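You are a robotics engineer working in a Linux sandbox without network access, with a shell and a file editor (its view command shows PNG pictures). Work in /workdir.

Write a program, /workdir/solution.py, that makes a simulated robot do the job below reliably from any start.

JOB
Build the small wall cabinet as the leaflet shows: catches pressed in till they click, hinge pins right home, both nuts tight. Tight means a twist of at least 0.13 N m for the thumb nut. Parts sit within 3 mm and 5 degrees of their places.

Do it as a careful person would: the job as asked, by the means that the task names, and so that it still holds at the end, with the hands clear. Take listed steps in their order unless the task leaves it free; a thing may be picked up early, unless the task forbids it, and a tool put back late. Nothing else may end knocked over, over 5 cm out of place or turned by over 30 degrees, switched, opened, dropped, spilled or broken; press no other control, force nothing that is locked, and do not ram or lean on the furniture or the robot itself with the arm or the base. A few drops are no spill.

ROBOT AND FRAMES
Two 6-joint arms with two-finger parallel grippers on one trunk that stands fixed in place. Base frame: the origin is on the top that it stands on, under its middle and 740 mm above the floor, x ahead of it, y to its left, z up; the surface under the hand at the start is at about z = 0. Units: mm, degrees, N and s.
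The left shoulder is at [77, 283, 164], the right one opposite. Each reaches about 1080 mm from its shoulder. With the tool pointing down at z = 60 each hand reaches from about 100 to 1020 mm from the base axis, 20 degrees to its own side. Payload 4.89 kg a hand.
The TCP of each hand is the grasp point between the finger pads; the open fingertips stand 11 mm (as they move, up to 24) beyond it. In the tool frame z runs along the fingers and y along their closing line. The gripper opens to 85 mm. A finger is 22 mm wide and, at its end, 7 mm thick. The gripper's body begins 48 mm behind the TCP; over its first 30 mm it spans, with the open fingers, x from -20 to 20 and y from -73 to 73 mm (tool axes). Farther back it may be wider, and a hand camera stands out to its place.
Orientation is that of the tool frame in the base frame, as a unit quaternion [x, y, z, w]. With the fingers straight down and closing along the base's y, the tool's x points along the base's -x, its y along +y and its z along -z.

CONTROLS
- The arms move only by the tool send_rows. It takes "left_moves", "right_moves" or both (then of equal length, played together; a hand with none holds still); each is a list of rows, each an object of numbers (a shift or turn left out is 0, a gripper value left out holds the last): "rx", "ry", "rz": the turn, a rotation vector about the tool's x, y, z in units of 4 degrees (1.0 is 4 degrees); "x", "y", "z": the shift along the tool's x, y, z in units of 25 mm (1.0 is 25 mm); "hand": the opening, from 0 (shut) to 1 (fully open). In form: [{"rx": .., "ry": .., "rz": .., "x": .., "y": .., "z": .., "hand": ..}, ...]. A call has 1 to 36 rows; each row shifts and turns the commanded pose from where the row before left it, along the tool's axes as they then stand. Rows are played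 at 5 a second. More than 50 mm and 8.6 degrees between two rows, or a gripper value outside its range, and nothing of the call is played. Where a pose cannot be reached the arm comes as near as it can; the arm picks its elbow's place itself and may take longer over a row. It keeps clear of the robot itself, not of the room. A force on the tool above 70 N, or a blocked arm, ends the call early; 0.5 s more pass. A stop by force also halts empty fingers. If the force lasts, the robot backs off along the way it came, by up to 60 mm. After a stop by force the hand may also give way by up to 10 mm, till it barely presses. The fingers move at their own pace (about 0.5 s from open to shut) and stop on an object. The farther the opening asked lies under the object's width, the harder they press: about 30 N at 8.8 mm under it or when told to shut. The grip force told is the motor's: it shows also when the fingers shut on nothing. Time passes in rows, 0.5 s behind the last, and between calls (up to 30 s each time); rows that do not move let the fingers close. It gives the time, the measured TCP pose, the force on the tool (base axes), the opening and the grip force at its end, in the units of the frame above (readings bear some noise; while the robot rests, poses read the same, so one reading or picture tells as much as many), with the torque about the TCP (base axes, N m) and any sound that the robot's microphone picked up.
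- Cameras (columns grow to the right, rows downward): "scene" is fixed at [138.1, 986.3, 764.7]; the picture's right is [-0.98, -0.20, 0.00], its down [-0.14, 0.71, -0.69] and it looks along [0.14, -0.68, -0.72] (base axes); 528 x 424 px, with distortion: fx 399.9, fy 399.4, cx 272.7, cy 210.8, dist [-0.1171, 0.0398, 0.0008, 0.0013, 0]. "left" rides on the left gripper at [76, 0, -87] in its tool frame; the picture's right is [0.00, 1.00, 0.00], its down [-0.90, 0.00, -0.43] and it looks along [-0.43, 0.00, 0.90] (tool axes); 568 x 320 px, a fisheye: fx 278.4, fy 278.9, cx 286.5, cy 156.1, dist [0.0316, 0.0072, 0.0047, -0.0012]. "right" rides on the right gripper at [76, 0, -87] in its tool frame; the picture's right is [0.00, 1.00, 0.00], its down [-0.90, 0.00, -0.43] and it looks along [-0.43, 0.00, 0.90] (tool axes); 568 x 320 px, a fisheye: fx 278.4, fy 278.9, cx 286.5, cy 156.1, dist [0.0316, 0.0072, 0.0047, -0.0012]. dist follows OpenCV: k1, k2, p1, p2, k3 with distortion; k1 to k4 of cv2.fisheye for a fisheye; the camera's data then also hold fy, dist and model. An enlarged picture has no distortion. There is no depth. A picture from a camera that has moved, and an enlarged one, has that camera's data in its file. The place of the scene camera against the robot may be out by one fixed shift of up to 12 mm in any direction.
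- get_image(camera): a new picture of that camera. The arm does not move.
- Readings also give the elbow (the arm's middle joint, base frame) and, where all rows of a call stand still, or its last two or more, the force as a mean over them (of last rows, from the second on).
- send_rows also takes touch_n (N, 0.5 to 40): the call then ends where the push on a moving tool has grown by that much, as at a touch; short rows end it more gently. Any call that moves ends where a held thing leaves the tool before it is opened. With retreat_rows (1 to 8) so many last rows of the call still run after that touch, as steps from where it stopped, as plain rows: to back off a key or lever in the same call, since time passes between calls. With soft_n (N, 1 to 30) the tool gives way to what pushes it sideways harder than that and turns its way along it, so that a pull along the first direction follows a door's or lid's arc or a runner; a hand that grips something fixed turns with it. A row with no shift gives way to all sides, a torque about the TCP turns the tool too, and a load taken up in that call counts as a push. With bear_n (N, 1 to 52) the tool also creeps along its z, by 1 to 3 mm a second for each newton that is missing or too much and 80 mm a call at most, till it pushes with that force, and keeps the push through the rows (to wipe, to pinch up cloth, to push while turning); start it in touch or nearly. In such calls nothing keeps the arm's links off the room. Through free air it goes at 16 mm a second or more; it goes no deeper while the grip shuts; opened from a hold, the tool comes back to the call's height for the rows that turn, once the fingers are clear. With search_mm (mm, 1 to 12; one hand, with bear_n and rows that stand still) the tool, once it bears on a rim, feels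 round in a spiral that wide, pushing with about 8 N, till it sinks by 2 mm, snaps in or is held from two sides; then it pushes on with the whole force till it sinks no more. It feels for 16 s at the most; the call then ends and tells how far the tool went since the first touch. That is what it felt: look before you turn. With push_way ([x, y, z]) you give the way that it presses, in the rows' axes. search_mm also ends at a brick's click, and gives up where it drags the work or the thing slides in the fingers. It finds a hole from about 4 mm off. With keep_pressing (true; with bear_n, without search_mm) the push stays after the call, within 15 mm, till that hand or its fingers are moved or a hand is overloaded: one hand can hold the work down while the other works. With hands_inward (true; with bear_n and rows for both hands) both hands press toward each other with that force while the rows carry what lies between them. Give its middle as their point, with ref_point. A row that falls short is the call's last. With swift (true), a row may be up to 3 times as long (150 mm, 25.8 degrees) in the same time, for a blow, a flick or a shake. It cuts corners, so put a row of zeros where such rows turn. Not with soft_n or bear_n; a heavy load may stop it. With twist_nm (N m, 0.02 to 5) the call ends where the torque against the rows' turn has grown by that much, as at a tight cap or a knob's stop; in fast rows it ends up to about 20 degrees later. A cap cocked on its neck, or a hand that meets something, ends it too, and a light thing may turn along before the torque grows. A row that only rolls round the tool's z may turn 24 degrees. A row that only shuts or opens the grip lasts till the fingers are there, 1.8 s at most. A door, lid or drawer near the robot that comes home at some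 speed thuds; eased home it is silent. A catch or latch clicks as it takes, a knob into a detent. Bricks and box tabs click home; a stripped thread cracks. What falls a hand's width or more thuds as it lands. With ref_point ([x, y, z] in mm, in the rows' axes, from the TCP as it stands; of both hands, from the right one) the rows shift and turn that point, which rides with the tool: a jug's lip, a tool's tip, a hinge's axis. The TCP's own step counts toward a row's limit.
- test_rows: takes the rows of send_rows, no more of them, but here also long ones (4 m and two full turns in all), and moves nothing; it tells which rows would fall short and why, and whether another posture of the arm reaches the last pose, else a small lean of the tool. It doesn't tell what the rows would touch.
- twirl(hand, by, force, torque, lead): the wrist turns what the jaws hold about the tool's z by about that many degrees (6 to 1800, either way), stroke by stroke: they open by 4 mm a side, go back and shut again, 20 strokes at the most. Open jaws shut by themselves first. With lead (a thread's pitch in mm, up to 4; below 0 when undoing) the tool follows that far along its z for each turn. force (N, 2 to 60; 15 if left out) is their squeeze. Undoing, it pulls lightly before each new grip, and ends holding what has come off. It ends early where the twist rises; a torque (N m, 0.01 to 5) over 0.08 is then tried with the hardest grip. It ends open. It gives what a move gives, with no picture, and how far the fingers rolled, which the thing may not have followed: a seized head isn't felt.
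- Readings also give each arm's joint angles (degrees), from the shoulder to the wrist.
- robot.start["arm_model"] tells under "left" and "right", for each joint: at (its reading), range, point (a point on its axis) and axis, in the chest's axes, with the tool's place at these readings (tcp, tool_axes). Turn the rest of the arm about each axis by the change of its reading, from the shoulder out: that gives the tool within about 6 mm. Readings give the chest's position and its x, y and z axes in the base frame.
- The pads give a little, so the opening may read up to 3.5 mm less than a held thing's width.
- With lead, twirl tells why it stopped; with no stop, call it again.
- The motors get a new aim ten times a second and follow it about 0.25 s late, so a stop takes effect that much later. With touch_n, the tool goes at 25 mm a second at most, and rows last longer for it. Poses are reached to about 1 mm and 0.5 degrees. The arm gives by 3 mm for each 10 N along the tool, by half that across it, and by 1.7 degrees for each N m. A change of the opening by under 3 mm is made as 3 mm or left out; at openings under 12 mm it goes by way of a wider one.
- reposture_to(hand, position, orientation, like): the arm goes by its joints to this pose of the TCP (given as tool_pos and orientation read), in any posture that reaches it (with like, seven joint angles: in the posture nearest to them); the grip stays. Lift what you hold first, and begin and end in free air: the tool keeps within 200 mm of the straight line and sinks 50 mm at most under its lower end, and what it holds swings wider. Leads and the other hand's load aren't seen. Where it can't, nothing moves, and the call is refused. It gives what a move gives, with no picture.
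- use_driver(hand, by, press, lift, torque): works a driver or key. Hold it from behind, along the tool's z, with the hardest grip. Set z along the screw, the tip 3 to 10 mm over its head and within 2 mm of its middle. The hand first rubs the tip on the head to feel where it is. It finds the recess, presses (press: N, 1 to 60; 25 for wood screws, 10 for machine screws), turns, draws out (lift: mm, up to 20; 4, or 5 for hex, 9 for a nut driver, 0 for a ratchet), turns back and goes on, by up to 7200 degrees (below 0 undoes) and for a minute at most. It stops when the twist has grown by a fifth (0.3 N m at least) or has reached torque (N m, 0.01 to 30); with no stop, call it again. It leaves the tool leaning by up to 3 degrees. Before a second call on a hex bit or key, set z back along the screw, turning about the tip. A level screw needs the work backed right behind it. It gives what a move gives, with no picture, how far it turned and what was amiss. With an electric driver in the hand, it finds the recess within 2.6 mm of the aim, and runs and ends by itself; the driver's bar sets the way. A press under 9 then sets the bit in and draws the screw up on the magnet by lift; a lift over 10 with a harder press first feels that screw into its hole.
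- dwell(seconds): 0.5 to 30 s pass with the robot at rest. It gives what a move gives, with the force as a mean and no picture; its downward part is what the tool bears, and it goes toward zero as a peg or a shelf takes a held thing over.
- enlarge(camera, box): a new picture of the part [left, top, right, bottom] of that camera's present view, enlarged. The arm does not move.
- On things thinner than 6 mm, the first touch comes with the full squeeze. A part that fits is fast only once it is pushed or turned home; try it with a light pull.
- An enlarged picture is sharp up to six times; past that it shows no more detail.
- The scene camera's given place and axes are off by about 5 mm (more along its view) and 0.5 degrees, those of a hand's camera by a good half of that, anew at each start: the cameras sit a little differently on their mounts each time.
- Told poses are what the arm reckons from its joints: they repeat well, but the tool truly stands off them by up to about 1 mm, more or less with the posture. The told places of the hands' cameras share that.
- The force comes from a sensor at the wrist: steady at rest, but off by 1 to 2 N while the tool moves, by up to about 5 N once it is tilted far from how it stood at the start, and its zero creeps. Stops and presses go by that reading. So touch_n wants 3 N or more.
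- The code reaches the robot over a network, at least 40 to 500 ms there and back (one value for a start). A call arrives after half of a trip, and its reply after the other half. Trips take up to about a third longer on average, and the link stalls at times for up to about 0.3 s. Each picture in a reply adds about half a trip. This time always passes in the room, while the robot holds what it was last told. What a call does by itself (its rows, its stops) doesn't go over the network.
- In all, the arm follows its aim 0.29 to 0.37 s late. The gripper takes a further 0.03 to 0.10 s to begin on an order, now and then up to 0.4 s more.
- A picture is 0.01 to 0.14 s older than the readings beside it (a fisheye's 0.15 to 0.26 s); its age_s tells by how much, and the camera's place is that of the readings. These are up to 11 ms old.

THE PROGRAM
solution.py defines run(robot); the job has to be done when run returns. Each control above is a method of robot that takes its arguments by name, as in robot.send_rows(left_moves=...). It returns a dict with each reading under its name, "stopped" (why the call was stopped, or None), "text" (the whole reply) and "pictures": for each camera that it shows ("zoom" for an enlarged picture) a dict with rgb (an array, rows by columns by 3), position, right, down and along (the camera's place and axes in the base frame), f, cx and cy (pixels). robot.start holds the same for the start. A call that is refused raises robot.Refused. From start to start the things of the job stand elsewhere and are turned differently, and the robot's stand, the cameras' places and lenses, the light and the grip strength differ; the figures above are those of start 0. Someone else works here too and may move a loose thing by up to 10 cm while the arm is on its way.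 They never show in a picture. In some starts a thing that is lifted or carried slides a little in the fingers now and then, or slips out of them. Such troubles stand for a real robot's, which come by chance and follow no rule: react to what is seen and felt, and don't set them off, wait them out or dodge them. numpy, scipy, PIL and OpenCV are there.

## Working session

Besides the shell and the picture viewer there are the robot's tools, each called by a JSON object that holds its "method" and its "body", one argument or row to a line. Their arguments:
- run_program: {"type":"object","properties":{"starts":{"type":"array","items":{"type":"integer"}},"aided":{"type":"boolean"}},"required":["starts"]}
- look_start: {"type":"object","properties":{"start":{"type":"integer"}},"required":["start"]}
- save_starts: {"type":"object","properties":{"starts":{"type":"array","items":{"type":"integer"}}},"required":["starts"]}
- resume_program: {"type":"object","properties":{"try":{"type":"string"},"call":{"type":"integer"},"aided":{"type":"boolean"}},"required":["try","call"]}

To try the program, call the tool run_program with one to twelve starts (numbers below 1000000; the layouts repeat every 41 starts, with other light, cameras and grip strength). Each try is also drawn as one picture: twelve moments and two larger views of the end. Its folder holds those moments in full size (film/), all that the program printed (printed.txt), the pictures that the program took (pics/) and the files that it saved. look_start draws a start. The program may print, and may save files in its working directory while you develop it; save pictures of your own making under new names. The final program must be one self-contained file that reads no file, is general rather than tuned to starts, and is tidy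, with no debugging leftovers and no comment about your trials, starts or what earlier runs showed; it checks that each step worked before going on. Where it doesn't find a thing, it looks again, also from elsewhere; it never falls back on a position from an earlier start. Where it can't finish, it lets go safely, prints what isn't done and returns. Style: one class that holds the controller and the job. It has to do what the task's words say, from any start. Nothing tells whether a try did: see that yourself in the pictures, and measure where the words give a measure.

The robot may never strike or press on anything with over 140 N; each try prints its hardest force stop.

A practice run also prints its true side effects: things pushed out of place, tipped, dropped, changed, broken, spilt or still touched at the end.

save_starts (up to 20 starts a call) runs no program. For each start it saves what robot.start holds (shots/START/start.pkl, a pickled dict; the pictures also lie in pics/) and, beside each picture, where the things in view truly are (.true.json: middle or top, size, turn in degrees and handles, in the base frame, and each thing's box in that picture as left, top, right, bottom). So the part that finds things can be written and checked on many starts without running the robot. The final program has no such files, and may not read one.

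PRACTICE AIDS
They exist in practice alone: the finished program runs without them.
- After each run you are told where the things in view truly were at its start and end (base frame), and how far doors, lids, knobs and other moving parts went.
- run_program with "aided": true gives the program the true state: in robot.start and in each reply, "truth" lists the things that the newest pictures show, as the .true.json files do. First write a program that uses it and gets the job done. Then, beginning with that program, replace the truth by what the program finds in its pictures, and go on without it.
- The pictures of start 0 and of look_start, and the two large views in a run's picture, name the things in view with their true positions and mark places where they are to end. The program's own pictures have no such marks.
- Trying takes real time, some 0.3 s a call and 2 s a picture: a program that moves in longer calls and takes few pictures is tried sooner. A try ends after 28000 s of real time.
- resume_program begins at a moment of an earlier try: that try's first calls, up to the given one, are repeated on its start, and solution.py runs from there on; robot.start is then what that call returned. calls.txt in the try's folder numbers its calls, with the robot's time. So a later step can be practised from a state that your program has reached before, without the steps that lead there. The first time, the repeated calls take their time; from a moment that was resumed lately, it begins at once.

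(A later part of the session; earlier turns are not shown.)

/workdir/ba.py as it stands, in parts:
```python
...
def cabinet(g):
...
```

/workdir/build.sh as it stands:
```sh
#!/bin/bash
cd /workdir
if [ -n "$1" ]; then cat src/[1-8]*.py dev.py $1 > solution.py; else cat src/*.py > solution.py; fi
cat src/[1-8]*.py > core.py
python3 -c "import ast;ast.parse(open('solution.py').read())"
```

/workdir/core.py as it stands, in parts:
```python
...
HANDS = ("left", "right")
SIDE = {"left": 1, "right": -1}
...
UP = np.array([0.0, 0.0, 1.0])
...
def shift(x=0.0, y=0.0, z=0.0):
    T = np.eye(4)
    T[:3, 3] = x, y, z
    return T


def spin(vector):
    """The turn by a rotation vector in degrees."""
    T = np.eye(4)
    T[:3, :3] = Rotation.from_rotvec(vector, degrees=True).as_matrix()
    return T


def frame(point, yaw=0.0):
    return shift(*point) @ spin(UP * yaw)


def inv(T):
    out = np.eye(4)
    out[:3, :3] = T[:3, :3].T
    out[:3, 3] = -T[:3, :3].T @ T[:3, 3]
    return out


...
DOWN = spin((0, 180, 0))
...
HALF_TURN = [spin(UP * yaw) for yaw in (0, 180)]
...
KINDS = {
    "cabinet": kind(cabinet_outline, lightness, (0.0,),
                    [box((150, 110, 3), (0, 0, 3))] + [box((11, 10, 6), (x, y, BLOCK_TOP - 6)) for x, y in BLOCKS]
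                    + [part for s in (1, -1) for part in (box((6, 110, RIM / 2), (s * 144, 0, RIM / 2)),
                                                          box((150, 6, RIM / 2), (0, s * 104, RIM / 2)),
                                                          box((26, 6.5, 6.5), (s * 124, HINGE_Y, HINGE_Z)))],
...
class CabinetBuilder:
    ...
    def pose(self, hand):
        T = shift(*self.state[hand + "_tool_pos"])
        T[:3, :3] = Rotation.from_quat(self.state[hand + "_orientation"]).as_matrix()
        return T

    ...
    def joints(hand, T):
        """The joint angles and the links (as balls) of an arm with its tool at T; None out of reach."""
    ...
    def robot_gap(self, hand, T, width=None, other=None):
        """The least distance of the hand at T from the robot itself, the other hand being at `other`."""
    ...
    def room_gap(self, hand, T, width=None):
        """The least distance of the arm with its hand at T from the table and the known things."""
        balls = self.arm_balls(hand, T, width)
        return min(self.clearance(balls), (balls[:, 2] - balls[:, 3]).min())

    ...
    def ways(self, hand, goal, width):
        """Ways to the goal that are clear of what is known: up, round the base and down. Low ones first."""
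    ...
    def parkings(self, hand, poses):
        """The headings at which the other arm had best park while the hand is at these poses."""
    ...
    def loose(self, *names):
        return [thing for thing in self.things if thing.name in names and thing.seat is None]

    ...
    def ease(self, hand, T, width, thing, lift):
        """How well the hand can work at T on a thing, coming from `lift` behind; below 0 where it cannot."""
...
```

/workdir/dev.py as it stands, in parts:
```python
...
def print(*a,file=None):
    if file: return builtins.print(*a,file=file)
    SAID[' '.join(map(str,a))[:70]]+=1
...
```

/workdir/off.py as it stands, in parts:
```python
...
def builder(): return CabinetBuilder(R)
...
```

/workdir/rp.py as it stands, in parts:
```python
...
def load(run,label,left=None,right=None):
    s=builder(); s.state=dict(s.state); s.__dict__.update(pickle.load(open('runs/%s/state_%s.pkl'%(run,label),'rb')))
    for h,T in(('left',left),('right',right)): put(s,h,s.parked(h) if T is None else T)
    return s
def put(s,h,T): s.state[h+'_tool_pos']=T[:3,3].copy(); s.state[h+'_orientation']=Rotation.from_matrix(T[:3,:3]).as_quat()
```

```bash
cd /workdir && cp -r src src_bak_034 && cat lg.sh && ls runs | tail -15 && W=220 ./lg.sh 034_start295 "shelf 1" "rail 1" | grep -v "^ *[0-9]* *test_rows" | head -330 | cut -c1-200 | grep -v "send_rows\|enlarge" | head -150
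```

```text
#!/bin/bash
# lg.sh run from to : condensed log
sed -n "/$2/,/${3:-NEVER}/p" runs/$1/log.txt | sed -E 's/np\.float64\(([^)]*)\)/\1/g; s/array\(//g; s/ +/ /g; s/stopped in row [0-9]+ \((left|right) hand\): //; s/send_ //; s/, /,/g' | sed -E "s#(/ )?hardest press of base,trunk or arm so far: [0-9]+ N( / stops so far: [0-9]+)?##; s#(/ )?stops so far: [0-9]+##" | grep -v "^ *#[0-9]* [0-9]*s .*w [0-9.]* | *$" | grep -v " stock " | cut -c1-${W:-210}
033_start263
033_start266
033_start275
034_start288
034_start291
034_start293
034_start295
034_start296
034_start297
034_start300
034_start303
034_start305
034_start306
034_start308
034_start309
== shelf 1 at call 184,408 s,cpu 152
#188 pick shelf right 888 lean 0 at [-0. 0. 38.]
#189 shelf examine [(1.9,1.0,[ 355.4,-337.1,41.9]),178.2,0.0)]
#195 grip 6.1 [-0.5 0.4 0.4] [ 0.11 -0.42 0.04]
#200 cabinet 0.84 0.96 [432.31 8.31 -0. ] -98.43
#205 rim 0.2 [ 0.02 -0.13 -76.57]
#206 short -0.13 [-0.23 0.21 0.13]
#206 true 0.23
#207 true 0.13
== shelf 2 at call 210,462 s,cpu 153
#216 pick shelf left 888 lean 0 at [-0. 0. 38.]
#217 shelf examine [(2.8,1.0,[ 356.6,-301.7,42.1]),178.2,0.0)]
#224 grip 6.1 [1. 0.7 2.7] [ 0.26 0.01 -0.25]
#229 cabinet 0.85 0.98 [432.06 8.77 0.21] -98.39
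#233 rim 0.9 [ -0.13 -0.19 -77.06]
 #234 517s l touch_n=5 [425.4,-36.7,80.6] F [0.9,0.5,0.4] T [-0.02,0.13,0.0] w 6.1 | touch; 
#234 short -0.04 [-0.3 0.04 0.04]
#234 true 0.3
#235 true 0.22
== divider at call 238,524 s,cpu 155
#244 cabinet 0.87 0.96 [432.58 9.54 -0.1 ] -98.41
#245 slots right [(-0.32,1.0),(-0.44,1.0)]
#254 true -0.44
#255 true -0.51
#256 true -0.51
#257 true 0.07
#264 cabinet 0.87 0.96 [432.6 9.23 -0.32] -98.41
#265 slots right [(-0.32,1.0),(0.45,1.0)]
#274 true 0.45
#275 true 0.05
#282 cabinet 0.87 0.92 [432.39 9.38 -0.22] -98.41
#283 slots right [(-0.34,1.0),(0.32,1.0)]
#285 pick divider right 888 lean 0 at [-0. 0. 31.]
#286 divider examine [(4.3,0.93,[ 361.9,-267.3,35. ]),178.2,0.0)]
#291 grip 6.1 [-0.4 0.4 0.5] [0.18 0.17 0.25]
#296 cabinet 0.82 0.97 [432.43 9.31 -0.32] -98.41
#302 rim 1.7 [ 0.71 -0.25 -77.79]
 #304 675s r touch_n=5 [432.7,9.8,112.6] F [0.4,0.3,0.3] T [0.05,0.04,0.01] w 6.1 | touch; 
#304 short 46.99 [ -0.52 -0.19 -46.99]
 #307 685s r touch_n=5 [433.1,9.1,112.6] F [0.1,0.5,0.2] T [-0.03,-0.04,0.0] w 6.1 | touch; 
#307 short 46.99 [ 0.12 -0.69 -46.99]
 #310 694s r touch_n=5 [432.9,9.4,112.7] F [0.2,0.8,0.4] T [-0.06,0.05,0.03] w 6.1 | touch; 
#310 short 47.09 [ -0.15 -0.45 -47.09]
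 #313 703s r touch_n=5 [433.2,8.9,112.5] F [0.2,0.7,0.1] T [-0.03,0.02,0.01] w 6.1 | touch; 
#313 short 46.89 [ 0.3 -0.82 -46.89]
 #316 713s r touch_n=5 [433.1,9.7,112.3] F [0.2,0.3,0.4] T [0.02,-0.01,0.01] w 6.1 | touch; 
#316 short 46.69 [ -0.48 -0.6 -46.69]
#317 SETBACK divider no way to put the divider down
#322 cabinet 0.88 1.0 [431.85 8.77 0.01] -98.4
#323 slots left [(0.3,1.0),(0.84,1.0)]
#330 true 0.84
#331 true -0.67
#332 true 0.02
#337 cabinet 0.88 1.0 [431.71 8. 0.17] -98.4
#338 slots left [(0.47,1.0),(0.24,1.0)]
#346 true 0.47
#347 true 0.37
#348 true 0.39
#349 true 0.39
#350 true 0.39
#351 true 0.19
#356 cabinet 0.89 0.98 [431.76 7.73 0.1 ] -98.35
#357 slots left [(0.13,1.0),(0.15,1.0)]
#362 cabinet 0.81 0.96 [432.55 8.09 -0.35] -98.43
#369 rim -0.5 [ 0.69 -0.24 -77.02]
 #370 817s r touch_n=5 [433.1,8.0,112.4] F [0.4,0.5,1.0] T [0.0,0.06,0.03] w 6.1 | touch; 
#370 short 46.82 [ 0.01 -0.56 -46.82]
 #373 827s r touch_n=5 [433.4,7.6,112.7] F [0.8,0.7,0.6] T [-0.05,0.05,-0.01] w 6.1 | touch; 
#373 short 47.12 [ 0.37 -0.92 -47.12]
 #376 836s r touch_n=5 [433.7,8.5,112.4] F [-0.4,0.8,1.1] T [-0.03,-0.02,-0.01] w 6.1 | touch; 
#376 short 46.82 [ -0.57 -1.08 -46.83]
 #379 846s r touch_n=5 [433.6,8.1,112.3] F [0.5,1.0,0.3] T [0.0,0.08,0.03] w 6.1 | touch; 
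#379 short 46.72 [ -0.16 -1.04 -46.72]
 #382 855s r touch_n=5 [433.3,8.2,112.4] F [0.6,0.4,0.4] T [-0.01,0.02,-0.01] w 6.1 | touch; 
#382 short 46.82 [ -0.21 -0.73 -46.82]
#383 SETBACK divider no way to put the divider down
#388 cabinet 0.88 1.0 [432.24 7.69 0.06] -98.41
#389 slots left [(0.76,1.0),(0.4,1.0)]
#397 true 0.76
#398 true 0.7
#399 true -0.1
#404 cabinet 0.89 0.97 [432.11 7.61 0.13] -98.43
#405 slots left [(0.08,1.0),(0.58,1.0)]
#412 true 0.58
#413 true 0.48
#414 true -0.31
#415 true -0.43
#416 true -0.43
#417 true -0.4
#418 true -0.3
#419 true -0.06
#424 cabinet 0.89 0.97 [432.26 7.51 0.11] -98.43
#425 slots left [(-0.03,1.0),(-0.14,1.0)]
#430 cabinet 0.81 0.96 [433.08 7.87 -0.2 ] -98.47
#434 rim -0.2 [ 0.48 -0.17 -76.88]
 #435 958s r touch_n=5 [433.8,7.9,112.3] F [0.8,0.8,0.1] T [-0.01,0.1,0.02] w 6.1 | touch; 
#435 short 46.58 [ -0.13 -0.71 -46.58]
 #438 968s r touch_n=5 [433.7,7.0,112.4] F [0.8,0.9,1.1] T [-0.06,0.09,0.0] w 6.1 | touch; 
#438 short 46.68 [ 0.78 -0.74 -46.68]
 #441 977s r touch_n=5 [433.9,7.5,112.3] F [1.2,0.7,0.7] T [-0.01,0.13,0.01] w 6.1 | touch; 
#441 short 46.58 [ 0.25 -0.86 -46.58]
 #444 987s r touch_n=5 [434.3,7.7,112.3] F [0.2,0.3,0.9] T [0.01,0.05,-0.03] w 6.1 | touch; 
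#444 short 46.58 [ -0. -1.23 -46.58]
 #447 996s r touch_n=5 [434.0,7.9,112.2] F [0.8,0.6,0.7] T [-0.04,0.06,-0.02] w 6.1 | touch; 
#447 short 46.48 [ -0.16 -0.9 -46.48]
#448 SETBACK divider no way to put the divider down
#453 cabinet 0.88 0.98 [432.75 7.7 0.21] -98.37
#454 slots left [(0.69,1.0),(0.34,1.0)]
#461 true 0.69
#462 true 0.59
#463 true 0.07
#468 cabinet 0.89 0.97 [432.53 7.64 -0.03] -98.35
#469 slots left [(0.04,1.0),(0.4,1.0)]
#474 cabinet 0.81 0.97 [433.56 8.03 -0.45] -98.4
#478 rim 0.4 [ 1.02 0.34 -77.13]
 #479 1063s r touch_n=5 [433.6,8.1,112.3] F [0.9,0.3,0.6] T [0.04,0.13,0.03] w 6.1 | touch; 
#479 short 46.83 [ -0.07 -0.03 -46.83]
 #482 1072s r touch_n=5 [434.2,7.4,112.2] F [0.9,0.2,0.4] T [0.06,0.12,0.02] w 6.1 | touch; 
#482 short 46.73 [ 0.54 -0.72 -46.73]
 #485 1082s r touch_n=5 [433.9,7.5,112.1] F [0.8,0.6,0.0] T [-0.04,0.06,0.0] w 6.1 | touch; 
#485 short 46.63 [ 0.48 -0.41 -46.63]
 #488 1091s r touch_n=5 [434.1,7.9,112.0] F [0.4,0.2,0.6] T [0.0,0.09,0.01] w 6.1 | touch; 
#488 short 46.53 [ 0.06 -0.55 -46.53]
 #491 1100s r touch_n=5 [434.3,7.6,112.2] F [1.2,0.6,0.9] T [-0.03,0.18,0.01] w 6.1 | touch; 
#491 short 46.73 [ 0.33 -0.79 -46.73]
#492 SETBACK divider no way to put the divider down
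#497 cabinet 0.87 0.98 [432.76 7.51 0.05] -98.35
#498 slots left [(0.22,1.0),(0.64,1.0)]
#505 true 0.64
#506 true -0.0
#511 cabinet 0.89 0.97 [433.05 7.5 0.13] -98.37
#512 slots left [(0.19,1.0),(-0.24,1.0)]
#517 cabinet 0.81 0.92 [433.82 7.98 -0.31] -98.37
#521 rim 0.1 [ 0.52 0.06 -76.49]
 #522 1166s r touch_n=5 [434.3,7.5,116.2] F [1.4,0.5,0.3] T [-0.06,0.12,0.0] w 6.1 | touch; 
#522 short 50.59 [ 0.43 -0.55 -50.59]
 #525 1175s r touch_n=5 [434.8,7.3,116.3] F [1.3,0.6,0.7] T [0.02,0.15,0.0] w 6.1 | touch; 
#525 short 50.69 [ 0.55 -1.07 -50.69]
 #528 1184s r touch_n=5 [434.6,7.1,116.4] F [0.9,0.6,0.4] T [0.0,0.13,0.0] w 6.1 | touch; 
#528 short 50.79 [ 0.78 -0.9 -50.79]
 #531 1194s r touch_n=5 [434.4,7.3,116.3] F [1.1,0.7,0.4] T [-0.05,0.12,-0.03] w 6.1 | touch; 
#531 short 50.69 [ 0.61 -0.68 -50.69]
 #534 1203s r touch_n=5 [434.3,7.5,116.2] F [1.9,0.3,0.5] T [0.0,0.19,0.0] w 6.1 | touch; 
#534 short 50.59 [ 0.43 -0.55 -50.59]
#535 SETBACK divider no way to put the divider down
#540 cabinet 0.88 0.97 [433.23 7.42 0.03] -98.37
#541 slots left [(0.96,1.0),(0.54,1.0)]
#548 true 0.96
#549 true 0.38
#550 true 0.07
```

```bash
cd /workdir && grep -n "#31[5-9]\|#32[0-2]\|#38[2-4]" runs/034_start295/log.txt | cut -c1-330; cat rp.py; ls runs/034_start295 | grep -v "^p[0-9]" | head -40
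```

```text
129:  #316 713s send_ r touch_n=5 [433.1, 9.7, 112.3] F [0.2, 0.3, 0.4] T [0.02, -0.01, 0.01] w 6.1 | stopped in row 3 (right hand): touch; 
130:#316   short 46.69 [ -0.48  -0.6  -46.69]
131:#317 SETBACK divider no way to put the divider down
132:#322 cabinet 0.88 1.0 [431.85   8.77   0.01] -98.4
163:  #382 855s send_ r touch_n=5 [433.3, 8.2, 112.4] F [0.6, 0.4, 0.4] T [-0.01, 0.02, -0.01] w 6.1 | stopped in row 3 (right hand): touch; 
164:#382   short 46.82 [ -0.21  -0.73 -46.82]
165:#383 SETBACK divider no way to put the divider down
from off import *
def load(run,label,left=None,right=None):
    s=builder(); s.state=dict(s.state); s.__dict__.update(pickle.load(open('runs/%s/state_%s.pkl'%(run,label),'rb')))
    for h,T in(('left',left),('right',right)): put(s,h,s.parked(h) if T is None else T)
    return s
def put(s,h,T): s.state[h+'_tool_pos']=T[:3,3].copy(); s.state[h+'_orientation']=Rotation.from_matrix(T[:3,:3]).as_quat()
calls.txt
film
film.png
log.txt
pics
printed.txt
solution.py
state_catch_1.pkl
state_catch_2.pkl
state_clearing_the_left_hand.pkl
state_clearing_the_right_hand.pkl
state_divider.pkl
state_door.pkl
state_hinge_pin_1.pkl
state_hinge_pin_2.pkl
state_looking_over_the_table.pkl
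state_making_room.pkl
state_nut_1.pkl
state_nut_2.pkl
state_pull_bar.pkl
state_rail_1.pkl
state_rail_2.pkl
state_rail_3.pkl
state_shelf_1.pkl
state_shelf_2.pkl
state_spacer_1.pkl
state_spacer_2.pkl
```

```bash
cd /workdir && for r in runs/0[23]*; do awk -v r=$r '/^== divider/{f=1} /^== rail 1/{f=0} f && / short /{printf "%s ", $3} END{print r}' $r/log.txt 2>/dev/null; done | grep -E "(^| )[1-9][0-9]\.[0-9]" | cut -c1-200
```

```text
40.31 37.31 35.51 36.52 33.12 30.22 36.47 27.57 24.97 32.7 22.6 20.7 21.6 18.3 16.4 9.88 runs/028_start123
67.16 41.46 40.46 54.43 41.73 40.63 46.95 46.25 45.65 45.44 45.04 44.64 45.18 44.68 43.88 runs/028_start145
42.61 38.11 32.11 34.73 30.13 27.23 30.63 26.83 23.03 25.73 21.33 17.33 20.47 16.57 12.97 14.82 10.82 runs/028_start149
68.81 41.61 41.81 41.61 -0.09 0.45 right right right right right right right right right right right right right right right right left left left left left left left left left left left left left left
73.0 42.8 42.2 42.5 -0.46 -0.59 runs/031_start193
53.59 52.49 52.09 51.59 42.19 -0.17 runs/033_start258
46.99 46.99 47.09 46.89 46.69 46.82 47.12 46.82 46.72 46.82 46.58 46.68 46.58 46.58 46.48 46.83 46.73 46.63 46.53 46.73 50.59 50.69 50.79 50.69 50.59 89.86 3.06 runs/034_start295
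```

```bash
cd /workdir && W=170 ./lg.sh 033_start258 "== divider" "== rail 1" | head -50; cat > t.py <<'E'
from rp import *
s=load('034_start295','divider')
d,=s.loose('divider')
print(d.pose.round(2))
g=KINDS['divider'].grasps[0][0]
for S in HALF_TURN:
    T=d.pose@S@g
    print(s.ease('right',T,17,d,100))
S=HALF_TURN[0]
for S in HALF_TURN:
  for S2 in HALF_TURN:
    d.in_hand=inv(S@g); d.width=6.; s.held['right']=d
    s.state['right_gripper_width']=6.1
    T=s.cabinet.pose@frame((0,0,35+120))@S2@inv(d.in_hand)
    put(s,'right',T)
    P=d.pose@inv(d.in_hand)
    goal=shift(z=55)@P
    print('room',s.room_gap('right',T),s.room_gap('right',goal),s.robot_gap('right',goal),s.parkings('right',(goal,P)),len(list(islice(s.ways('right',goal,6.1),4))), s.joints('right',T)[0].round(), s.joints('right',goal)[0].round())
E
./build.sh >/dev/null; python3 t.py
```

```text
== divider at call 228,531 s,cpu 133
#231 cabinet 0.87 1.0 [414.35 116.61 0.48] -88.36
#232 slots right [(0.08,1.0),(-0.55,1.0)]
#241 true -0.55
#242 true -0.15
#249 cabinet 0.87 1.0 [414.23 116.61 0.4 ] -88.35
#250 slots right [(0.02,1.0),(-0.19,1.0)]
#252 pick divider right 888 lean 0 at [-0. 0. 31.]
#253 divider examine [(3.4,1.0,[ 333.8,-159.7,35.2]),20.4,0.0)]
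#258 grip 5.9 [0.3 0.1 1.2] [ 0.36 0.34 -0.17]
#261 INJECT divider 7
#263 LOST divider [411.6 82.6 171.5]
#264 SETBACK divider the divider slipped out of the fingers
#267 cabinet 0.8 0.91 [414.21 116.64 0.28] -88.34
#268 slots right [(0.0,0.0),(0.19,0.35)]
#285 dropped? fallen divider 0.79 [377. 42. 89.] fallen divider 0.77 [377. 42. 92.] fallen divider 0.77 [377. 42. 92.] fallen divider 0.77 [377. 42. 92.] fallen divider 0
#289 pick fallen divider right 883 lean 2 at [82. -9. 1.]
#290 fallen divider examine freely 0.81 [377.1 41.7 88.8] [ 0. 0. -0.1] [-0.3 0. 0. ]
#296 grip 58.1 [ 0.1 -0.2 1.3] [ 0.09 -0.39 -0.16]
#303 handed 0.62 [-1.23 0.25 0. ]
#308 grip 5.9 [-3.1 0.3 1.4] [ 0.05 -0.02 -0.16]
#315 cabinet 0.78 0.97 [414.24 116.99 0.93] -88.39
#319 rim 0.1 [ -0.4 0.15 -76.49]
 #320 755s l touch_n=5 [414.3,117.6,122.7] F [-0.6,0.2,0.1] T [-0.16,-0.09,0.0] w 5.9 | touch; 
#320 short 53.59 [ 0.6 0.08 -53.59]
 #323 765s l touch_n=5 [414.1,116.9,121.6] F [0.1,0.7,0.1] T [-0.23,-0.07,-0.01] w 5.9 | touch; 
#323 short 52.49 [ -0.09 -0.14 -52.49]
 #326 774s l touch_n=5 [414.2,116.5,121.2] F [0.0,0.8,0.2] T [-0.23,-0.08,-0.02] w 5.9 | touch; 
#326 short 52.09 [ -0.49 -0.05 -52.09]
 #329 784s l touch_n=5 [414.6,116.4,120.7] F [-0.9,0.1,0.2] T [-0.21,-0.18,-0.02] w 5.9 | touch; 
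#329 short 51.59 [ -0.6 0.35 -51.59]
 #332 795s l touch_n=5 [414.1,116.7,111.3] F [-0.6,1.1,0.5] T [-0.14,-0.09,0.0] w 5.9 | touch; 
#332 short 42.19 [ -0.29 -0.14 -42.19]
 #339 812s l touch_n=3.5 [334.0,-159.8,76.3] F [-1.2,0.7,0.2] T [-0.12,-0.17,0.0] w 5.9 | touch; 
#340 down 0.77
#342 SETBACK divider the divider did not go in
#347 cabinet 0.88 1.0 [414.32 114.35 0.39] -88.21
#348 slots right [(-0.48,1.0),(-0.87,1.0)]
#359 true -0.48
#360 true 0.13
#369 true -0.87
#370 true -0.07
#375 cabinet 0.88 1.0 [414.33 114.3 0.66] -88.24
#376 slots right [(0.24,1.0),(-0.03,1.0)]
#378 pick divider right 888 lean 0 at [-0. 0. 31.]
#379 divider examine [(3.0,1.0,[ 337.6,-158.8,35.1]),20.4,0.0)]
#384 grip 5.9 [-0.5 -0.4 1.6] [-0.3 0.41 0.14]
#389 cabinet 0.77 0.95 [414.27 114.1 0.33] -88.25
#393 rim 0.1 [ 0.76 -0.22 -77.03]
#394 short -0.17 [ 0.2 -0.03 0.17]
[[  -1.     -0.03    0.    358.24]
 [   0.03   -1.      0.   -264.9 ]
 [   0.      0.      1.     35.  ]
 [   0.      0.      0.      1.  ]]
-inf
443.99999914622634Traceback (most recent call last):
  File "/workdir/t.py", line 18, in <module>
    print('room',s.room_gap('right',T),s.room_gap('right',goal),s.robot_gap('right',goal),s.parkings('right',(goal,P)),len(list(islice(s.ways('right',goal,6.1),4))), s.joints('right',T)[0].round(), s.joints('right',goal)[0].round())
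                                                                                                                                                                                                      ~~~~~~~~~~~~~~~~~~~~~~^^^
TypeError: 'NoneType' object is not subscriptable
```

```bash
cd /workdir && cat > t.py <<'E'
from rp import *
import glob
st=pickle.load(open(sorted(glob.glob('shots/*/start.pkl'))[0],'rb'))
for h in HANDS:
    m=st['arm_model'][h]
    print(h,m['at'],m['range'][-1],m['axis'][-1],m['tool_axes'],st[h+'_joint angles'])
s=builder()
for h in HANDS:
    T=frame((450,200*SIDE[h],200),0)@DOWN
    print(h,[s.joints(h,T@spin(UP*a))[0][5].round() for a in (0,20)])
E
python3 t.py; W=260 ./lg.sh 034_start303 "== nut 1" "== nut 2" | head -70; grep -n "LOST\|SETBACK" runs/034_start295/log.txt
```

```text
left [-7.14, 17.41, 0.0, 80.19, 97.71, 90.0, -7.16] [-175.0, 175.0] [-0.0018, -0.0002, 1.0] [[-1.0, 0.0002, -0.0018], [0.0002, 1.0, 0.0002], [0.0018, 0.0002, -1.0]] [-7.1, 17.4, 0.0, 80.2, 97.7, 90.0, -7.2]
right [12.68, 3.13, 0.0, 84.27, 87.36, 89.99, 12.66] [-175.0, 175.0] [-0.0008, 0.0001, -1.0] [[-1.0, -0.0004, 0.0008], [-0.0004, 1.0, 0.0001], [-0.0008, 0.0001, -1.0]] [12.7, 3.1, 0.0, 84.3, 87.4, 90.0, 12.7]
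left [np.float64(12.0), np.float64(-8.0)]
right [np.float64(12.0), np.float64(32.0)]
== nut 1 at call 465,1049 s,cpu 220
#467 pick nut right 858 lean 0 at [-0. 0. 19.]
#468 nut examine [(3.3,0.89,[ 91.2,-29.9,8.6]),0.0,0.0)]
#473 grip 19.9 [-1.6 -0.5 1. ] [-0.04 0. -0.12]
#478 cabinet 0.73 0.84 [ 438.14 -165.63 -0.42] -85.97
#479 held nut 1.0 [ 0. 0.2 -0. ] [0. 0.]
 #483 1086s r touch_n=3.5 [524.9,-111.4,158.4] F [-0.8,-0.2,1.7] T [0.07,-0.17,0.01] w 19.9 | touch; 
#483 short 6.21 [ 0.06 -0.36 -6.21]
 #484 1089s r bear_n=4 [524.6,-110.7,156.0] F [0.5,-3.5,1.0] T [0.01,-0.25,-0.03] w 19.6 | right hand out of reach,approached as far as the arm can: row 9 (row 9: joint 6 at its end (1 is at the shoulder); short by 0.0 mm and 6.0 degrees)
#485 pull -0.5 [-1.15 -0.14 -8.31]
 #487 1096s r [524.4,-110.3,171.9] F [-0.3,0.1,-0.1] T [0.02,-0.1,0.01] w 19.6 | right hand out of reach,approached as far as the arm can: row 1 (row 1: joint 6 at its end (1 is at the shoulder); short by 1.0 mm and 8.0 degrees)
#488 cabinet 0.54 0.73 [ 438.15 -164.91 -0.31] -85.73
#489 held nut 0.89 [ 0. -0. -2.3] [0. 0.]
 #493 1108s r touch_n=3.5 [524.3,-110.5,156.0] F [-0.9,-0.1,1.5] T [0.02,-0.14,0.02] w 19.6 | touch; 
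#493 short 5.95 [ 0.21 0.04 -5.95]
 #494 1111s r bear_n=5 [524.1,-109.8,153.5] F [1.0,-2.4,1.3] T [0.06,-0.18,-0.17] w 19.3 | right hand out of reach,approached as far as the arm can: row 9 (row 9: joint 6 at its end (1 is at the shoulder); short by 0.0 mm and 5.0 degrees)
#495 pull -0.2 [-0.73 0.67 -7.65]
 #497 1116s r [523.4,-109.9,169.3] F [-1.3,0.4,0.4] T [-0.02,-0.22,-0.02] w 19.3 | right hand out of reach,approached as far as the arm can: row 1 (row 1: joint 6 at its end (1 is at the shoulder); short by 1.0 mm and 9.0 degrees)
#498 cabinet 0.54 0.75 [ 437.76 -164.9 -0.38] -85.64
#499 held nut 0.89 [-0. 0. -2.9] [0. 0.]
 #504 1130s r touch_n=3.5 [524.2,-110.1,153.3] F [-1.7,-0.9,1.8] T [0.12,-0.23,0.0] w 19.3 | touch; 
#504 short 6.18 [-0.02 -0.36 -6.18]
 #505 1132s r bear_n=6 [523.8,-110.0,149.6] F [-1.3,-2.3,3.5] T [0.02,-0.2,-0.21] w 19.6 | right hand out of reach,approached as far as the arm can: row 9 (row 9: joint 6 at its end (1 is at the shoulder); short by 0.0 mm and 6.0 degrees)
#506 pull 0.9 [-0.06 0.14 -6.78]
 #508 1138s r [522.9,-108.9,166.1] F [-0.7,0.6,0.4] T [-0.03,-0.13,-0.02] w 19.6 | right hand out of reach,approached as far as the arm can: row 1 (row 1: joint 6 at its end (1 is at the shoulder); short by 1.0 mm and 8.0 degrees)
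#509 cabinet 0.53 0.73 [ 437.58 -164.81 -0.4 ] -85.62
#510 held nut 1.0 [ 0. 0. -3.3] [0. 0.]
 #521 1167s r touch_n=3.5 [129.9,-74.9,24.2] F [-0.6,0.2,1.7] T [-0.04,-0.14,0.03] w 19.6 | touch; 
 #522 1168s r touch_n=5 [129.9,-74.9,24.2] F [-0.5,0.6,1.8] T [-0.04,-0.15,0.03] w 19.6 | touch; 
 #523 1170s r touch_n=7 [129.9,-74.9,24.2] F [-0.2,0.6,2.0] T [-0.04,-0.08,0.04] w 19.6 | touch; 
#523 down 5.03
#525 SETBACK nut 1 the nut did not take the thread
#529 pick nut left 881 lean 0 at [-0. 0. 19.]
#530 nut examine [(0.4,0.89,[129.5,-74.9,8.6]),-45.0,0.0)]
#535 grip 19.6 [ 0.1 -0.1 -0.5] [ 0.3 -0.13 -0.19]
#540 cabinet 0.72 0.86 [ 438.28 -164.92 -0.33] -85.65
#541 held nut 1.0 [-0. 0. 0.1] [0. 0.]
 #545 1220s l touch_n=3.5 [524.3,-110.0,158.6] F [0.3,-0.5,-0.2] T [0.05,-0.02,-0.04] w 19.6 | touch; 
#545 short 6.24 [-0.06 -0.06 -6.24]
#547 pull 3.0 [ 0.04 -0.05 -4.14]
 #549 1301s twirl l by=1200 force=15 torque=0.17 lead=1.0 [524.0,-108.9,153.1] F [0.3,0.4,-0.4] T [-0.05,0.04,-0.05] w 30.0 | fingers rolled: 1060.0 / strokes: 7
 #550 1369s twirl l by=1200 force=15 torque=0.17 lead=1.0 [524.7,-109.5,149.9] F [0.3,0.6,-0.3] T [-0.06,0.02,-0.07] w 29.1 | fingers rolled: 858.0 / strokes: 7 / stopped: the twist at the wrist rose to the torque asked for
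#550 end True [0.39 0.38 2.46]
== nut 2 at call 553,1374 s,cpu 227
131:#317 SETBACK divider no way to put the divider down
165:#383 SETBACK divider no way to put the divider down
201:#448 SETBACK divider no way to put the divider down
225:#492 SETBACK divider no way to put the divider down
248:#535 SETBACK divider no way to put the divider down
273:#582 SETBACK divider no way to put the divider down
275:#584 LOST divider [ 449.  -716.8  340.6]
276:#585 SETBACK divider the divider slipped out of the fingers
```

```bash
cd /workdir && grep -h " stock " runs/034_start306/log.txt | sed -E 's/np\.float64\(([^)]*)\)/\1/g' | cut -c1-900; W=200 ./lg.sh 034_start306 "== rail 1" "NEVER" | head -60; cat sv.py
```

```text
#29 stock [('cabinet', 406.0, 110.0, -92), ('leaflet', 585.0, 110.0, 0), ('door', 467.0, 482.0, 172), ('shelf', 474.0, -159.0, 2), ('shelf', 476.0, -192.0, 0), ('divider', 474.0, -122.0, 2), ('rail', 476.0, -296.0, 0), ('rail', 476.0, -262.0, 0), ('rail', 480.0, -288.0, 0), ('bar', 298.0, -390.0, 177), ('pin', 216.0, -40.0, 90), ('pin', 211.0, 288.0, -90), ('rack', 477.0, -228.0, 2), ('strip', 213.0, 124.0, 91), ('spacer', 346.0, -80.0, 0), ('spacer', 74.0, -28.0, 0), ('nut', 144.0, 7.0, 0), ('nut', 161.0, 123.0, 0), ('standing catch', 215.0, 137.0, 0), ('lying catch', 132.0, 75.0, -100)]
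== rail 1 at call 215,448 s,cpu 106
#217 pick rail right 885 lean 0 at [30. 0. 21.]
#218 rail examine [(4.0,0.81,[ 479.4,-297.5,22. ]),0.7,0.0)]
#223 grip 7.9 [-0.6 0.7 0.6] [-0.33 -0.12 0.56]
#228 cabinet 0.73 0.88 [410.91 114.66 -0.43] -91.5
 #232 482s r touch_n=5 [444.5,222.2,94.5] F [-0.8,0.9,1.0] T [-0.16,-0.13,-0.01] w 7.9 | touch; 
#232 short 0.29
== rail 2 at call 235,486 s,cpu 108
#237 pick rail right 885 lean 0 at [30. 0. 21.]
#238 rail examine [(3.7,0.72,[ 479.4,-262.5,22. ]),0.7,0.0)]
#243 grip 7.7 [-0.8 1. -0.1] [-0.33 -0.1 -0.03]
#248 cabinet 0.81 0.97 [410.7 114.71 -0.63] -91.47
 #252 519s r touch_n=5 [441.6,127.2,94.4] F [-0.4,0.7,1.6] T [-0.1,-0.04,0.02] w 7.7 | touch; 
#252 short -0.2
== rail 3 at call 255,523 s,cpu 110
#255 SETBACK rail 3 no hand can bring the rail
#255 SETBACK rail 3 no hand can bring the rail
#255 SETBACK rail 3 no hand can bring the rail
#255 SETBACK rail 3 no hand can bring the rail
#255 SETBACK rail 3 no hand can bring the rail
#255 SETBACK rail 3 no hand can bring the rail
#255 SETBACK rail 3 no hand can bring the rail
#255 SETBACK rail 3 no hand can bring the rail
#255 SETBACK rail 3 no hand can bring the rail
#255 SETBACK rail 3 no hand can bring the rail
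== clearing the left hand at call 256,554 s,cpu 311
== clearing the right hand at call 257,555 s,cpu 311
== end 563 s,cpu 311
"""offline: small parts from the survey pictures, against the log's stock"""
from off import *
import re,time
for r in sys.argv[1:]:
    L=[l for l in open(r+'/log.txt') if ' stock ' in l]
    if not L: continue
    n=int(L[0].split()[0][1:]); old=eval(L[0].split(' stock ')[1])
    ps=[p for p in shots(r) if p['call']<=n]; s=builder()
    sc=[]; sp=s.spot
    def spot(picture,name,*a,**k):
        o=sp(picture,name,*a,**k)
        if name=='standing catch': sc.extend((round(x,2),*T[:2,3].round().astype(int).tolist()) for x,T in o)
        return o
    s.spot=spot; s.take_stock(ps)
    new=[(t.name,*t.pose[:2,3].round().tolist()) for t in s.things]
    d=[x for x in new if not any(x[0]==y[0] and norm(np.subtract(x[1:3],y[1:3]))<6 for y in old)]
    e=[y for y in old if not any(x[0]==y[0] and norm(np.subtract(x[1:3],y[1:3]))<6 for x in new)]
    print(r[5:],'new',d,'gone',e,[x for x in new if 'catch' in x[0]],sorted(sc)[::-1][:7],flush=True)
```

```bash
cd /workdir && W=230 ./lg.sh 034_start288 "== hinge pin 1" "== pull bar" | head -120
```

```text
== hinge pin 1 at call 366,907 s,cpu 149
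#368 pick pin left 857 lean 0 at [-29. -0. 20.]
#369 pin examine [(2.9,0.6,[215. ,11.1,24. ]),90.1,0.0)]
#378 grip 11.9 [0.3 0. 0.4] [-0.38 0.1 0.24]
#383 hinge 0.87 1.0 0.5 [-0.81 0.1 ] -91.94 -0.81
#388 hinge 0.83 1.0 1.0 [0.16 0.12] -91.92 -0.92
#388 pin 44.02 [-44.02 0.24 0.12] [ 0.1 0. -0.8]
#390 hinge 0.8 1.0 1.0 [-0.3 -0.09] -91.9 -0.97
#390 pin 29.81 [-29.81 0.26 -0.14] [ 0.3 0.7 -3.5]
#392 hinge 0.81 1.0 0.0 [1.39 0.05] -91.92 0.0
#392 pin 10.49 [-10.49 0.25 0.21] [ 0.1 1.2 -3.3]
#394 hinge 0.75 1.0 0.0 [ 5.23 -0.66] -91.27 0.0
#394 pin 1.78 [-1.78 -0.25 -0.06] [-1.6 3.1 -3.5]
== hinge pin 2 at call 397,974 s,cpu 153
#402 pick pin right 832 lean 0 at [-29. -0. 20.]
#403 pin examine [(3.4,0.76,[214.9,333.5,24. ]),-90.2,0.0)]
#408 grip 11.9 [ 0.4 -0.8 1.8] [-0.04 0.21 -0.09]
#413 hinge 0.85 1.0 0.77 [-0.74 0.41] -91.38 -0.73
#418 hinge 0.79 0.96 1.0 [-0.33 -0.96] -91.4 -0.76
#418 pin 43.47 [-43.47 0.81 0.4 ] [-1.5 -1.8 -0.5]
#420 hinge 0.84 1.0 1.0 [-0.01 1.17] -91.45 -0.63
#420 pin 29.08 [-29.08 -0.26 0.66] [-1.5 -1.9 -1.2]
#422 hinge 0.83 1.0 1.0 [-4.65 0.13] -91.91 -0.56
#422 pin 14.42 [-14.42 0.17 0.52] [-2.3 -4.1 -2.6]
#424 hinge 0.83 1.0 1.0 [0.69 0.29] -91.75 -0.57
 #431 1069s r touch_n=3.5 [205.7,-120.5,24.9] F [-0.1,-1.0,0.6] T [0.16,-0.06,0.01] w 11.5 | touch; 
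#431 down -0.19
#433 SETBACK hinge pin 2 the pin did not go home
#435 pick pin right 864 lean 0 at [-29. -0. 20.]
#436 pin examine [(0.2,0.68,[ 205.7,-149.7,4.8]),-90.3,-4.4)]
#441 grip 11.5 [-0.2 -1.5 1. ] [-0.28 -0.56 -0. ]
#446 hinge 0.85 1.0 1.0 [0.11 0.17] -91.72 -0.59
#451 hinge 0.79 1.0 1.0 [-0.02 -0.14] -91.73 -0.67
#451 pin 43.4 [-43.4 0.18 -0.27] [-1.6 -1.9 -2.5]
#453 hinge 0.83 1.0 1.0 [-0.17 -0.09] -91.78 -0.47
#453 pin 29.47 [-29.47 0.01 -0.25] [-0.9 -1.8 -1.5]
#455 hinge 0.71 0.99 0.0 [0.15 0.19] -91.84 0.0
#455 pin 8.99 [-8.99 0.33 0.18] [-1.8 -1.1 -0.1]
#457 hinge 0.51 0.8 0.0 [-3.39 0.39] -92.0 0.0
#457 pin 0.37 [-0.37 0.08 -0.11] [-2.1 -4.9 -0.3]
== spacer 1 at call 460,1129 s,cpu 163
#462 pick spacer right 852 lean 0 at [-0. 0. 20.]
#463 spacer examine [(1.7,1.0,[256.5,178.6,10.2]),0.0,0.0)]
#472 grip 13.3 [-0.8 -0.5 1.1] [-0.4 0.07 -0.32]
#477 cabinet 0.8 0.96 [414.88 181.5 -0.02] -92.15
#478 held spacer 0.96 [0. 0.1 0. ] [0. 0.]
 #483 1179s r touch_n=5 [506.7,226.3,127.9] F [-0.4,-0.8,1.2] T [0.12,-0.07,-0.02] w 13.3 | touch; 
#483 short 0.42
== spacer 2 at call 486,1184 s,cpu 165
#488 pick spacer right 769 lean 0 at [-0. 0. 20.]
#489 spacer examine [(4.5,1.0,[ 92.3,295.9,10.2]),0.0,0.0)]
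 #490 1193s r touch_n=8 [92.4,294.6,82.2] F [-0.3,-0.6,1.0] T [0.1,-0.06,-0.01] w 25.9 | right hand out of reach,approached as far as the arm can: row 4 (row 4: the arm would meet the other arm; short by 9.0 mm and 0.0 degrees)
#491 SETBACK spacer 2 the hand met something
 #492 test right hand would fall short: row 11 (row 11: the arm would meet the other arm; short by 56.0 mm and 0.0 degrees; no clear posture reaches the last pose from here; it does with the tool turned by [11.0
 #493 test right hand would fall short: row 13 (row 13: the arm would meet the other arm; short by 56.0 mm and 0.0 degrees; no clear posture reaches the last pose from here; it does with the tool turned by [11.0
 #494 test right hand would fall short: row 12 (row 12: the arm would meet the other arm; short by 56.0 mm and 0.0 degrees; no clear posture reaches the last pose from here; it does with the tool turned by [11.0
 #495 test right hand would fall short: row 12 (row 12: the arm would meet the other arm; short by 56.0 mm and 0.0 degrees; no clear posture reaches the last pose from here; it does with the tool turned by [11.0
 #498 test right hand would fall short: row 11 (row 11: the arm would meet the other arm; short by 66.0 mm and 0.0 degrees; no clear posture reaches the last pose from here; it does with the tool turned by [11.0
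 #499 test right hand would fall short: row 13 (row 13: the arm would meet the other arm; short by 66.0 mm and 0.0 degrees; no clear posture reaches the last pose from here; it does with the tool turned by [11.0
 #500 test right hand would fall short: row 12 (row 12: the arm would meet the other arm; short by 66.0 mm and 0.0 degrees; no clear posture reaches the last pose from here; it does with the tool turned by [11.0
 #501 test right hand would fall short: row 12 (row 12: the arm would meet the other arm; short by 66.0 mm and 0.0 degrees; no clear posture reaches the last pose from here; it does with the tool turned by [11.0
 #502 test right hand would fall short: row 7 (row 7: the arm would meet the other arm; short by 90.0 mm and 0.0 degrees; no clear posture reaches the last pose from here; it does with the tool turned by [8.0,1
 #503 test right hand would fall short: row 9 (row 9: the arm would meet the other arm; short by 91.0 mm and 0.0 degrees; no clear posture reaches the last pose from here; it does with the tool turned by [8.0,1
 #504 test right hand would fall short: row 8 (row 8: the arm would meet the other arm; short by 91.0 mm and 0.0 degrees; no clear posture reaches the last pose from here; it does with the tool turned by [8.0,1
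 #505 test right hand would fall short: row 8 (row 8: the arm would meet the other arm; short by 91.0 mm and 0.0 degrees; no clear posture reaches the last pose from here; it does with the tool turned by [8.0,1
 #508 test right hand would fall short: row 7 (row 7: the arm would meet the other arm; short by 59.0 mm and 0.0 degrees; no clear posture reaches the last pose from here; it does with the tool turned by [8.0,1
 #509 test right hand would fall short: row 9 (row 9: the arm would meet the other arm; short by 59.0 mm and 0.0 degrees; no clear posture reaches the last pose from here; it does with the tool turned by [8.0,1
 #510 test right hand would fall short: row 8 (row 8: the arm would meet the other arm; short by 59.0 mm and 0.0 degrees; no clear posture reaches the last pose from here; it does with the tool turned by [8.0,1
 #511 test right hand would fall short: row 8 (row 8: the arm would meet the other arm; short by 60.0 mm and 0.0 degrees; no clear posture reaches the last pose from here; it does with the tool turned by [8.0,1
 #512 test right hand would fall short: row 4 (row 4: the arm would meet the other arm; short by 60.0 mm and 0.0 degrees; no clear posture reaches the last pose from here; it does with the tool turned by [4.0,1
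 #513 test right hand would fall short: row 6 (row 6: the arm would meet the other arm; short by 60.0 mm and 0.0 degrees; no clear posture reaches the last pose from here; it does with the tool turned by [4.0,1
 #514 test right hand would fall short: row 5 (row 5: the arm would meet the other arm; short by 60.0 mm and 0.0 degrees; no clear posture reaches the last pose from here; it does with the tool turned by [4.0,1
 #515 test right hand would fall short: row 5 (row 5: the arm would meet the other arm; short by 60.0 mm and 0.0 degrees; no clear posture reaches the last pose from here; it does with the tool turned by [4.0,1
 #518 test right hand would fall short: row 4 (row 4: the arm would meet the other arm; short by 94.0 mm and 0.0 degrees; no clear posture reaches the last pose from here; it does with the tool turned by [4.0,1
 #519 test right hand would fall short: row 6 (row 6: the arm would meet the other arm; short by 94.0 mm and 0.0 degrees; no clear posture reaches the last pose from here; it does with the tool turned by [4.0,1
 #520 test right hand would fall short: row 5 (row 5: the arm would meet the other arm; short by 94.0 mm and 0.0 degrees; no clear posture reaches the last pose from here; it does with the tool turned by [4.0,1
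 #521 test right hand would fall short: row 5 (row 5: the arm would meet the other arm; short by 94.0 mm and 0.0 degrees; no clear posture reaches the last pose from here; it does with the tool turned by [4.0,1
 #523 1230s r [92.8,294.4,261.0] F [-1.0,-0.8,-0.3] T [0.12,-0.16,-0.02] w 25.9 | right hand out of reach,approached as far as the arm can: row 3 (row 3: the arm would meet the other arm; short by 24.0 mm and 0.0 degrees)
 #524 test left hand would fall short: row 11,12 (row 11: the arm would meet the other arm; short by 177.0 mm and 0.0 degrees; another posture of the arm reaches the last pose)
 #525 test left hand would fall short: row 13,14 (row 13: the arm would meet the other arm; short by 177.0 mm and 0.0 degrees; another posture of the arm reaches the last pose)
 #526 test left hand would fall short: row 12,13 (row 12: the arm would meet the other arm; short by 175.0 mm and 0.0 degrees; another posture of the arm reaches the last pose)
 #527 test left hand would fall short: row 12,13 (row 12: the arm would meet the other arm; short by 177.0 mm and 0.0 degrees; another posture of the arm reaches the last pose)
 #528 test right hand would fall short: row 1 (row 1: the arm would meet the other arm; short by 125.0 mm and 0.0 degrees; another posture of the arm reaches the last pose)
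 #529 test right hand would fall short: row 1 (row 1: the arm would meet the other arm; short by 86.0 mm and 0.0 degrees; another posture of the arm reaches the last pose)
 #530 test right hand would fall short: row 1 (row 1: the arm would meet the other arm; short by 125.0 mm and 0.0 degrees; another posture of the arm reaches the last pose)
 #531 test right hand would fall short: row 1,2 (row 1: the arm would meet the other arm; short by 173.0 mm and 1.0 degrees; another posture of the arm reaches the last pose)
 #532 test left hand would fall short: row 11,12 (row 11: the arm would meet the other arm; short by 177.0 mm and 0.0 degrees; another posture of the arm reaches the last pose)
 #533 test left hand would fall short: row 13,14 (row 13: the arm would meet the other arm; short by 177.0 mm and 0.0 degrees; another posture of the arm reaches the last pose)
 #534 test left hand would fall short: row 12,13 (row 12: the arm would meet the other arm; short by 175.0 mm and 0.0 degrees; another posture of the arm reaches the last pose)
 #535 test left hand would fall short: row 12,13 (row 12: the arm would meet the other arm; short by 177.0 mm and 0.0 degrees; another posture of the arm reaches the last pose)
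 #536 test right hand would fall short: row 1 (row 1: the arm would meet the other arm; short by 125.0 mm and 0.0 degrees; another posture of the arm reaches the last pose)
 #537 test right hand would fall short: row 1 (row 1: the arm would meet the other arm; short by 86.0 mm and 0.0 degrees; another posture of the arm reaches the last pose)
 #538 test right hand would fall short: row 1,2,3 (row 1: the arm would meet the other arm; short by 127.0 mm and 3.0 degrees; another posture of the arm reaches the last pose)
 #539 test right hand would fall short: row 1 (row 1: the arm would meet the other arm; short by 125.0 mm and 0.0 degrees; another posture of the arm reaches the last pose)
 #540 test left hand would fall short: row 11,12 (row 11: the arm would meet the other arm; short by 177.0 mm and 0.0 degrees; another posture of the arm reaches the last pose)
 #541 test left hand would fall short: row 13,14 (row 13: the arm would meet the other arm; short by 177.0 mm and 0.0 degrees; another posture of the arm reaches the last pose)
 #542 test left hand would fall short: row 12,13 (row 12: the arm would meet the other arm; short by 175.0 mm and 0.0 degrees; another posture of the arm reaches the last pose)
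 #543 test left hand would fall short: row 12,13 (row 12: the arm would meet the other arm; short by 177.0 mm and 0.0 degrees; another posture of the arm reaches the last pose)
 #544 test right hand would fall short: row 1 (row 1: the arm would meet the other arm; short by 125.0 mm and 0.0 degrees; another posture of the arm reaches the last pose)
 #545 test right hand would fall short: row 1 (row 1: the arm would meet the other arm; short by 86.0 mm and 0.0 degrees; another posture of the arm reaches the last pose)
 #546 test right hand would fall short: row 1 (row 1: the arm would meet the other arm; short by 125.0 mm and 0.0 degrees; another posture of the arm reaches the last pose)
 #547 test right hand would fall short: row 1,2 (row 1: the arm would meet the other arm; short by 173.0 mm and 1.0 degrees; another posture of the arm reaches the last pose)
 #548 test left hand would fall short: row 11,12 (row 11: the arm would meet the other arm; short by 177.0 mm and 0.0 degrees; another posture of the arm reaches the last pose)
 #549 test left hand would fall short: row 13,14 (row 13: the arm would meet the other arm; short by 177.0 mm and 0.0 degrees; another posture of the arm reaches the last pose)
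 #550 test left hand would fall short: row 12,13 (row 12: the arm would meet the other arm; short by 175.0 mm and 0.0 degrees; another posture of the arm reaches the last pose)
 #551 test left hand would fall short: row 12,13 (row 12: the arm would meet the other arm; short by 177.0 mm and 0.0 degrees; another posture of the arm reaches the last pose)
 #552 test right hand would fall short: row 1 (row 1: the arm would meet the other arm; short by 125.0 mm and 0.0 degrees; another posture of the arm reaches the last pose)
 #553 test right hand would fall short: row 1 (row 1: the arm would meet the other arm; short by 86.0 mm and 0.0 degrees; another posture of the arm reaches the last pose)
 #554 test right hand would fall short: row 1,2,3 (row 1: the arm would meet the other arm; short by 127.0 mm and 3.0 degrees; another posture of the arm reaches the last pose)
 #555 test right hand would fall short: row 1 (row 1: the arm would meet the other arm; short by 125.0 mm and 0.0 degrees; another posture of the arm reaches the last pose)
 #556 test left hand would fall short: row 11,12 (row 11: the arm would meet the other arm; short by 177.0 mm and 0.0 degrees; another posture of the arm reaches the last pose)
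 #557 test left hand would fall short: row 13,14 (row 13: the arm would meet the other arm; short by 177.0 mm and 0.0 degrees; another posture of the arm reaches the last pose)
 #558 test left hand would fall short: row 12,13 (row 12: the arm would meet the other arm; short by 175.0 mm and 0.0 degrees; another posture of the arm reaches the last pose)
 #559 test left hand would fall short: row 12,13 (row 12: the arm would meet the other arm; short by 177.0 mm and 0.0 degrees; another posture of the arm reaches the last pose)
 #560 test right hand would fall short: row 1 (row 1: the arm would meet the other arm; short by 125.0 mm and 0.0 degrees; another posture of the arm reaches the last pose)
 #561 test right hand would fall short: row 1 (row 1: the arm would meet the other arm; short by 86.0 mm and 0.0 degrees; another posture of the arm reaches the last pose)
 #562 test right hand would fall short: row 1 (row 1: the arm would meet the other arm; short by 125.0 mm and 0.0 degrees; another posture of the arm reaches the last pose)
 #563 test right hand would fall short: row 1,2 (row 1: the arm would meet the other arm; short by 173.0 mm and 1.0 degrees; another posture of the arm reaches the last pose)
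 #564 test left hand would fall short: row 11,12 (row 11: the arm would meet the other arm; short by 177.0 mm and 0.0 degrees; another posture of the arm reaches the last pose)
 #565 test left hand would fall short: row 13,14 (row 13: the arm would meet the other arm; short by 177.0 mm and 0.0 degrees; another posture of the arm reaches the last pose)
```

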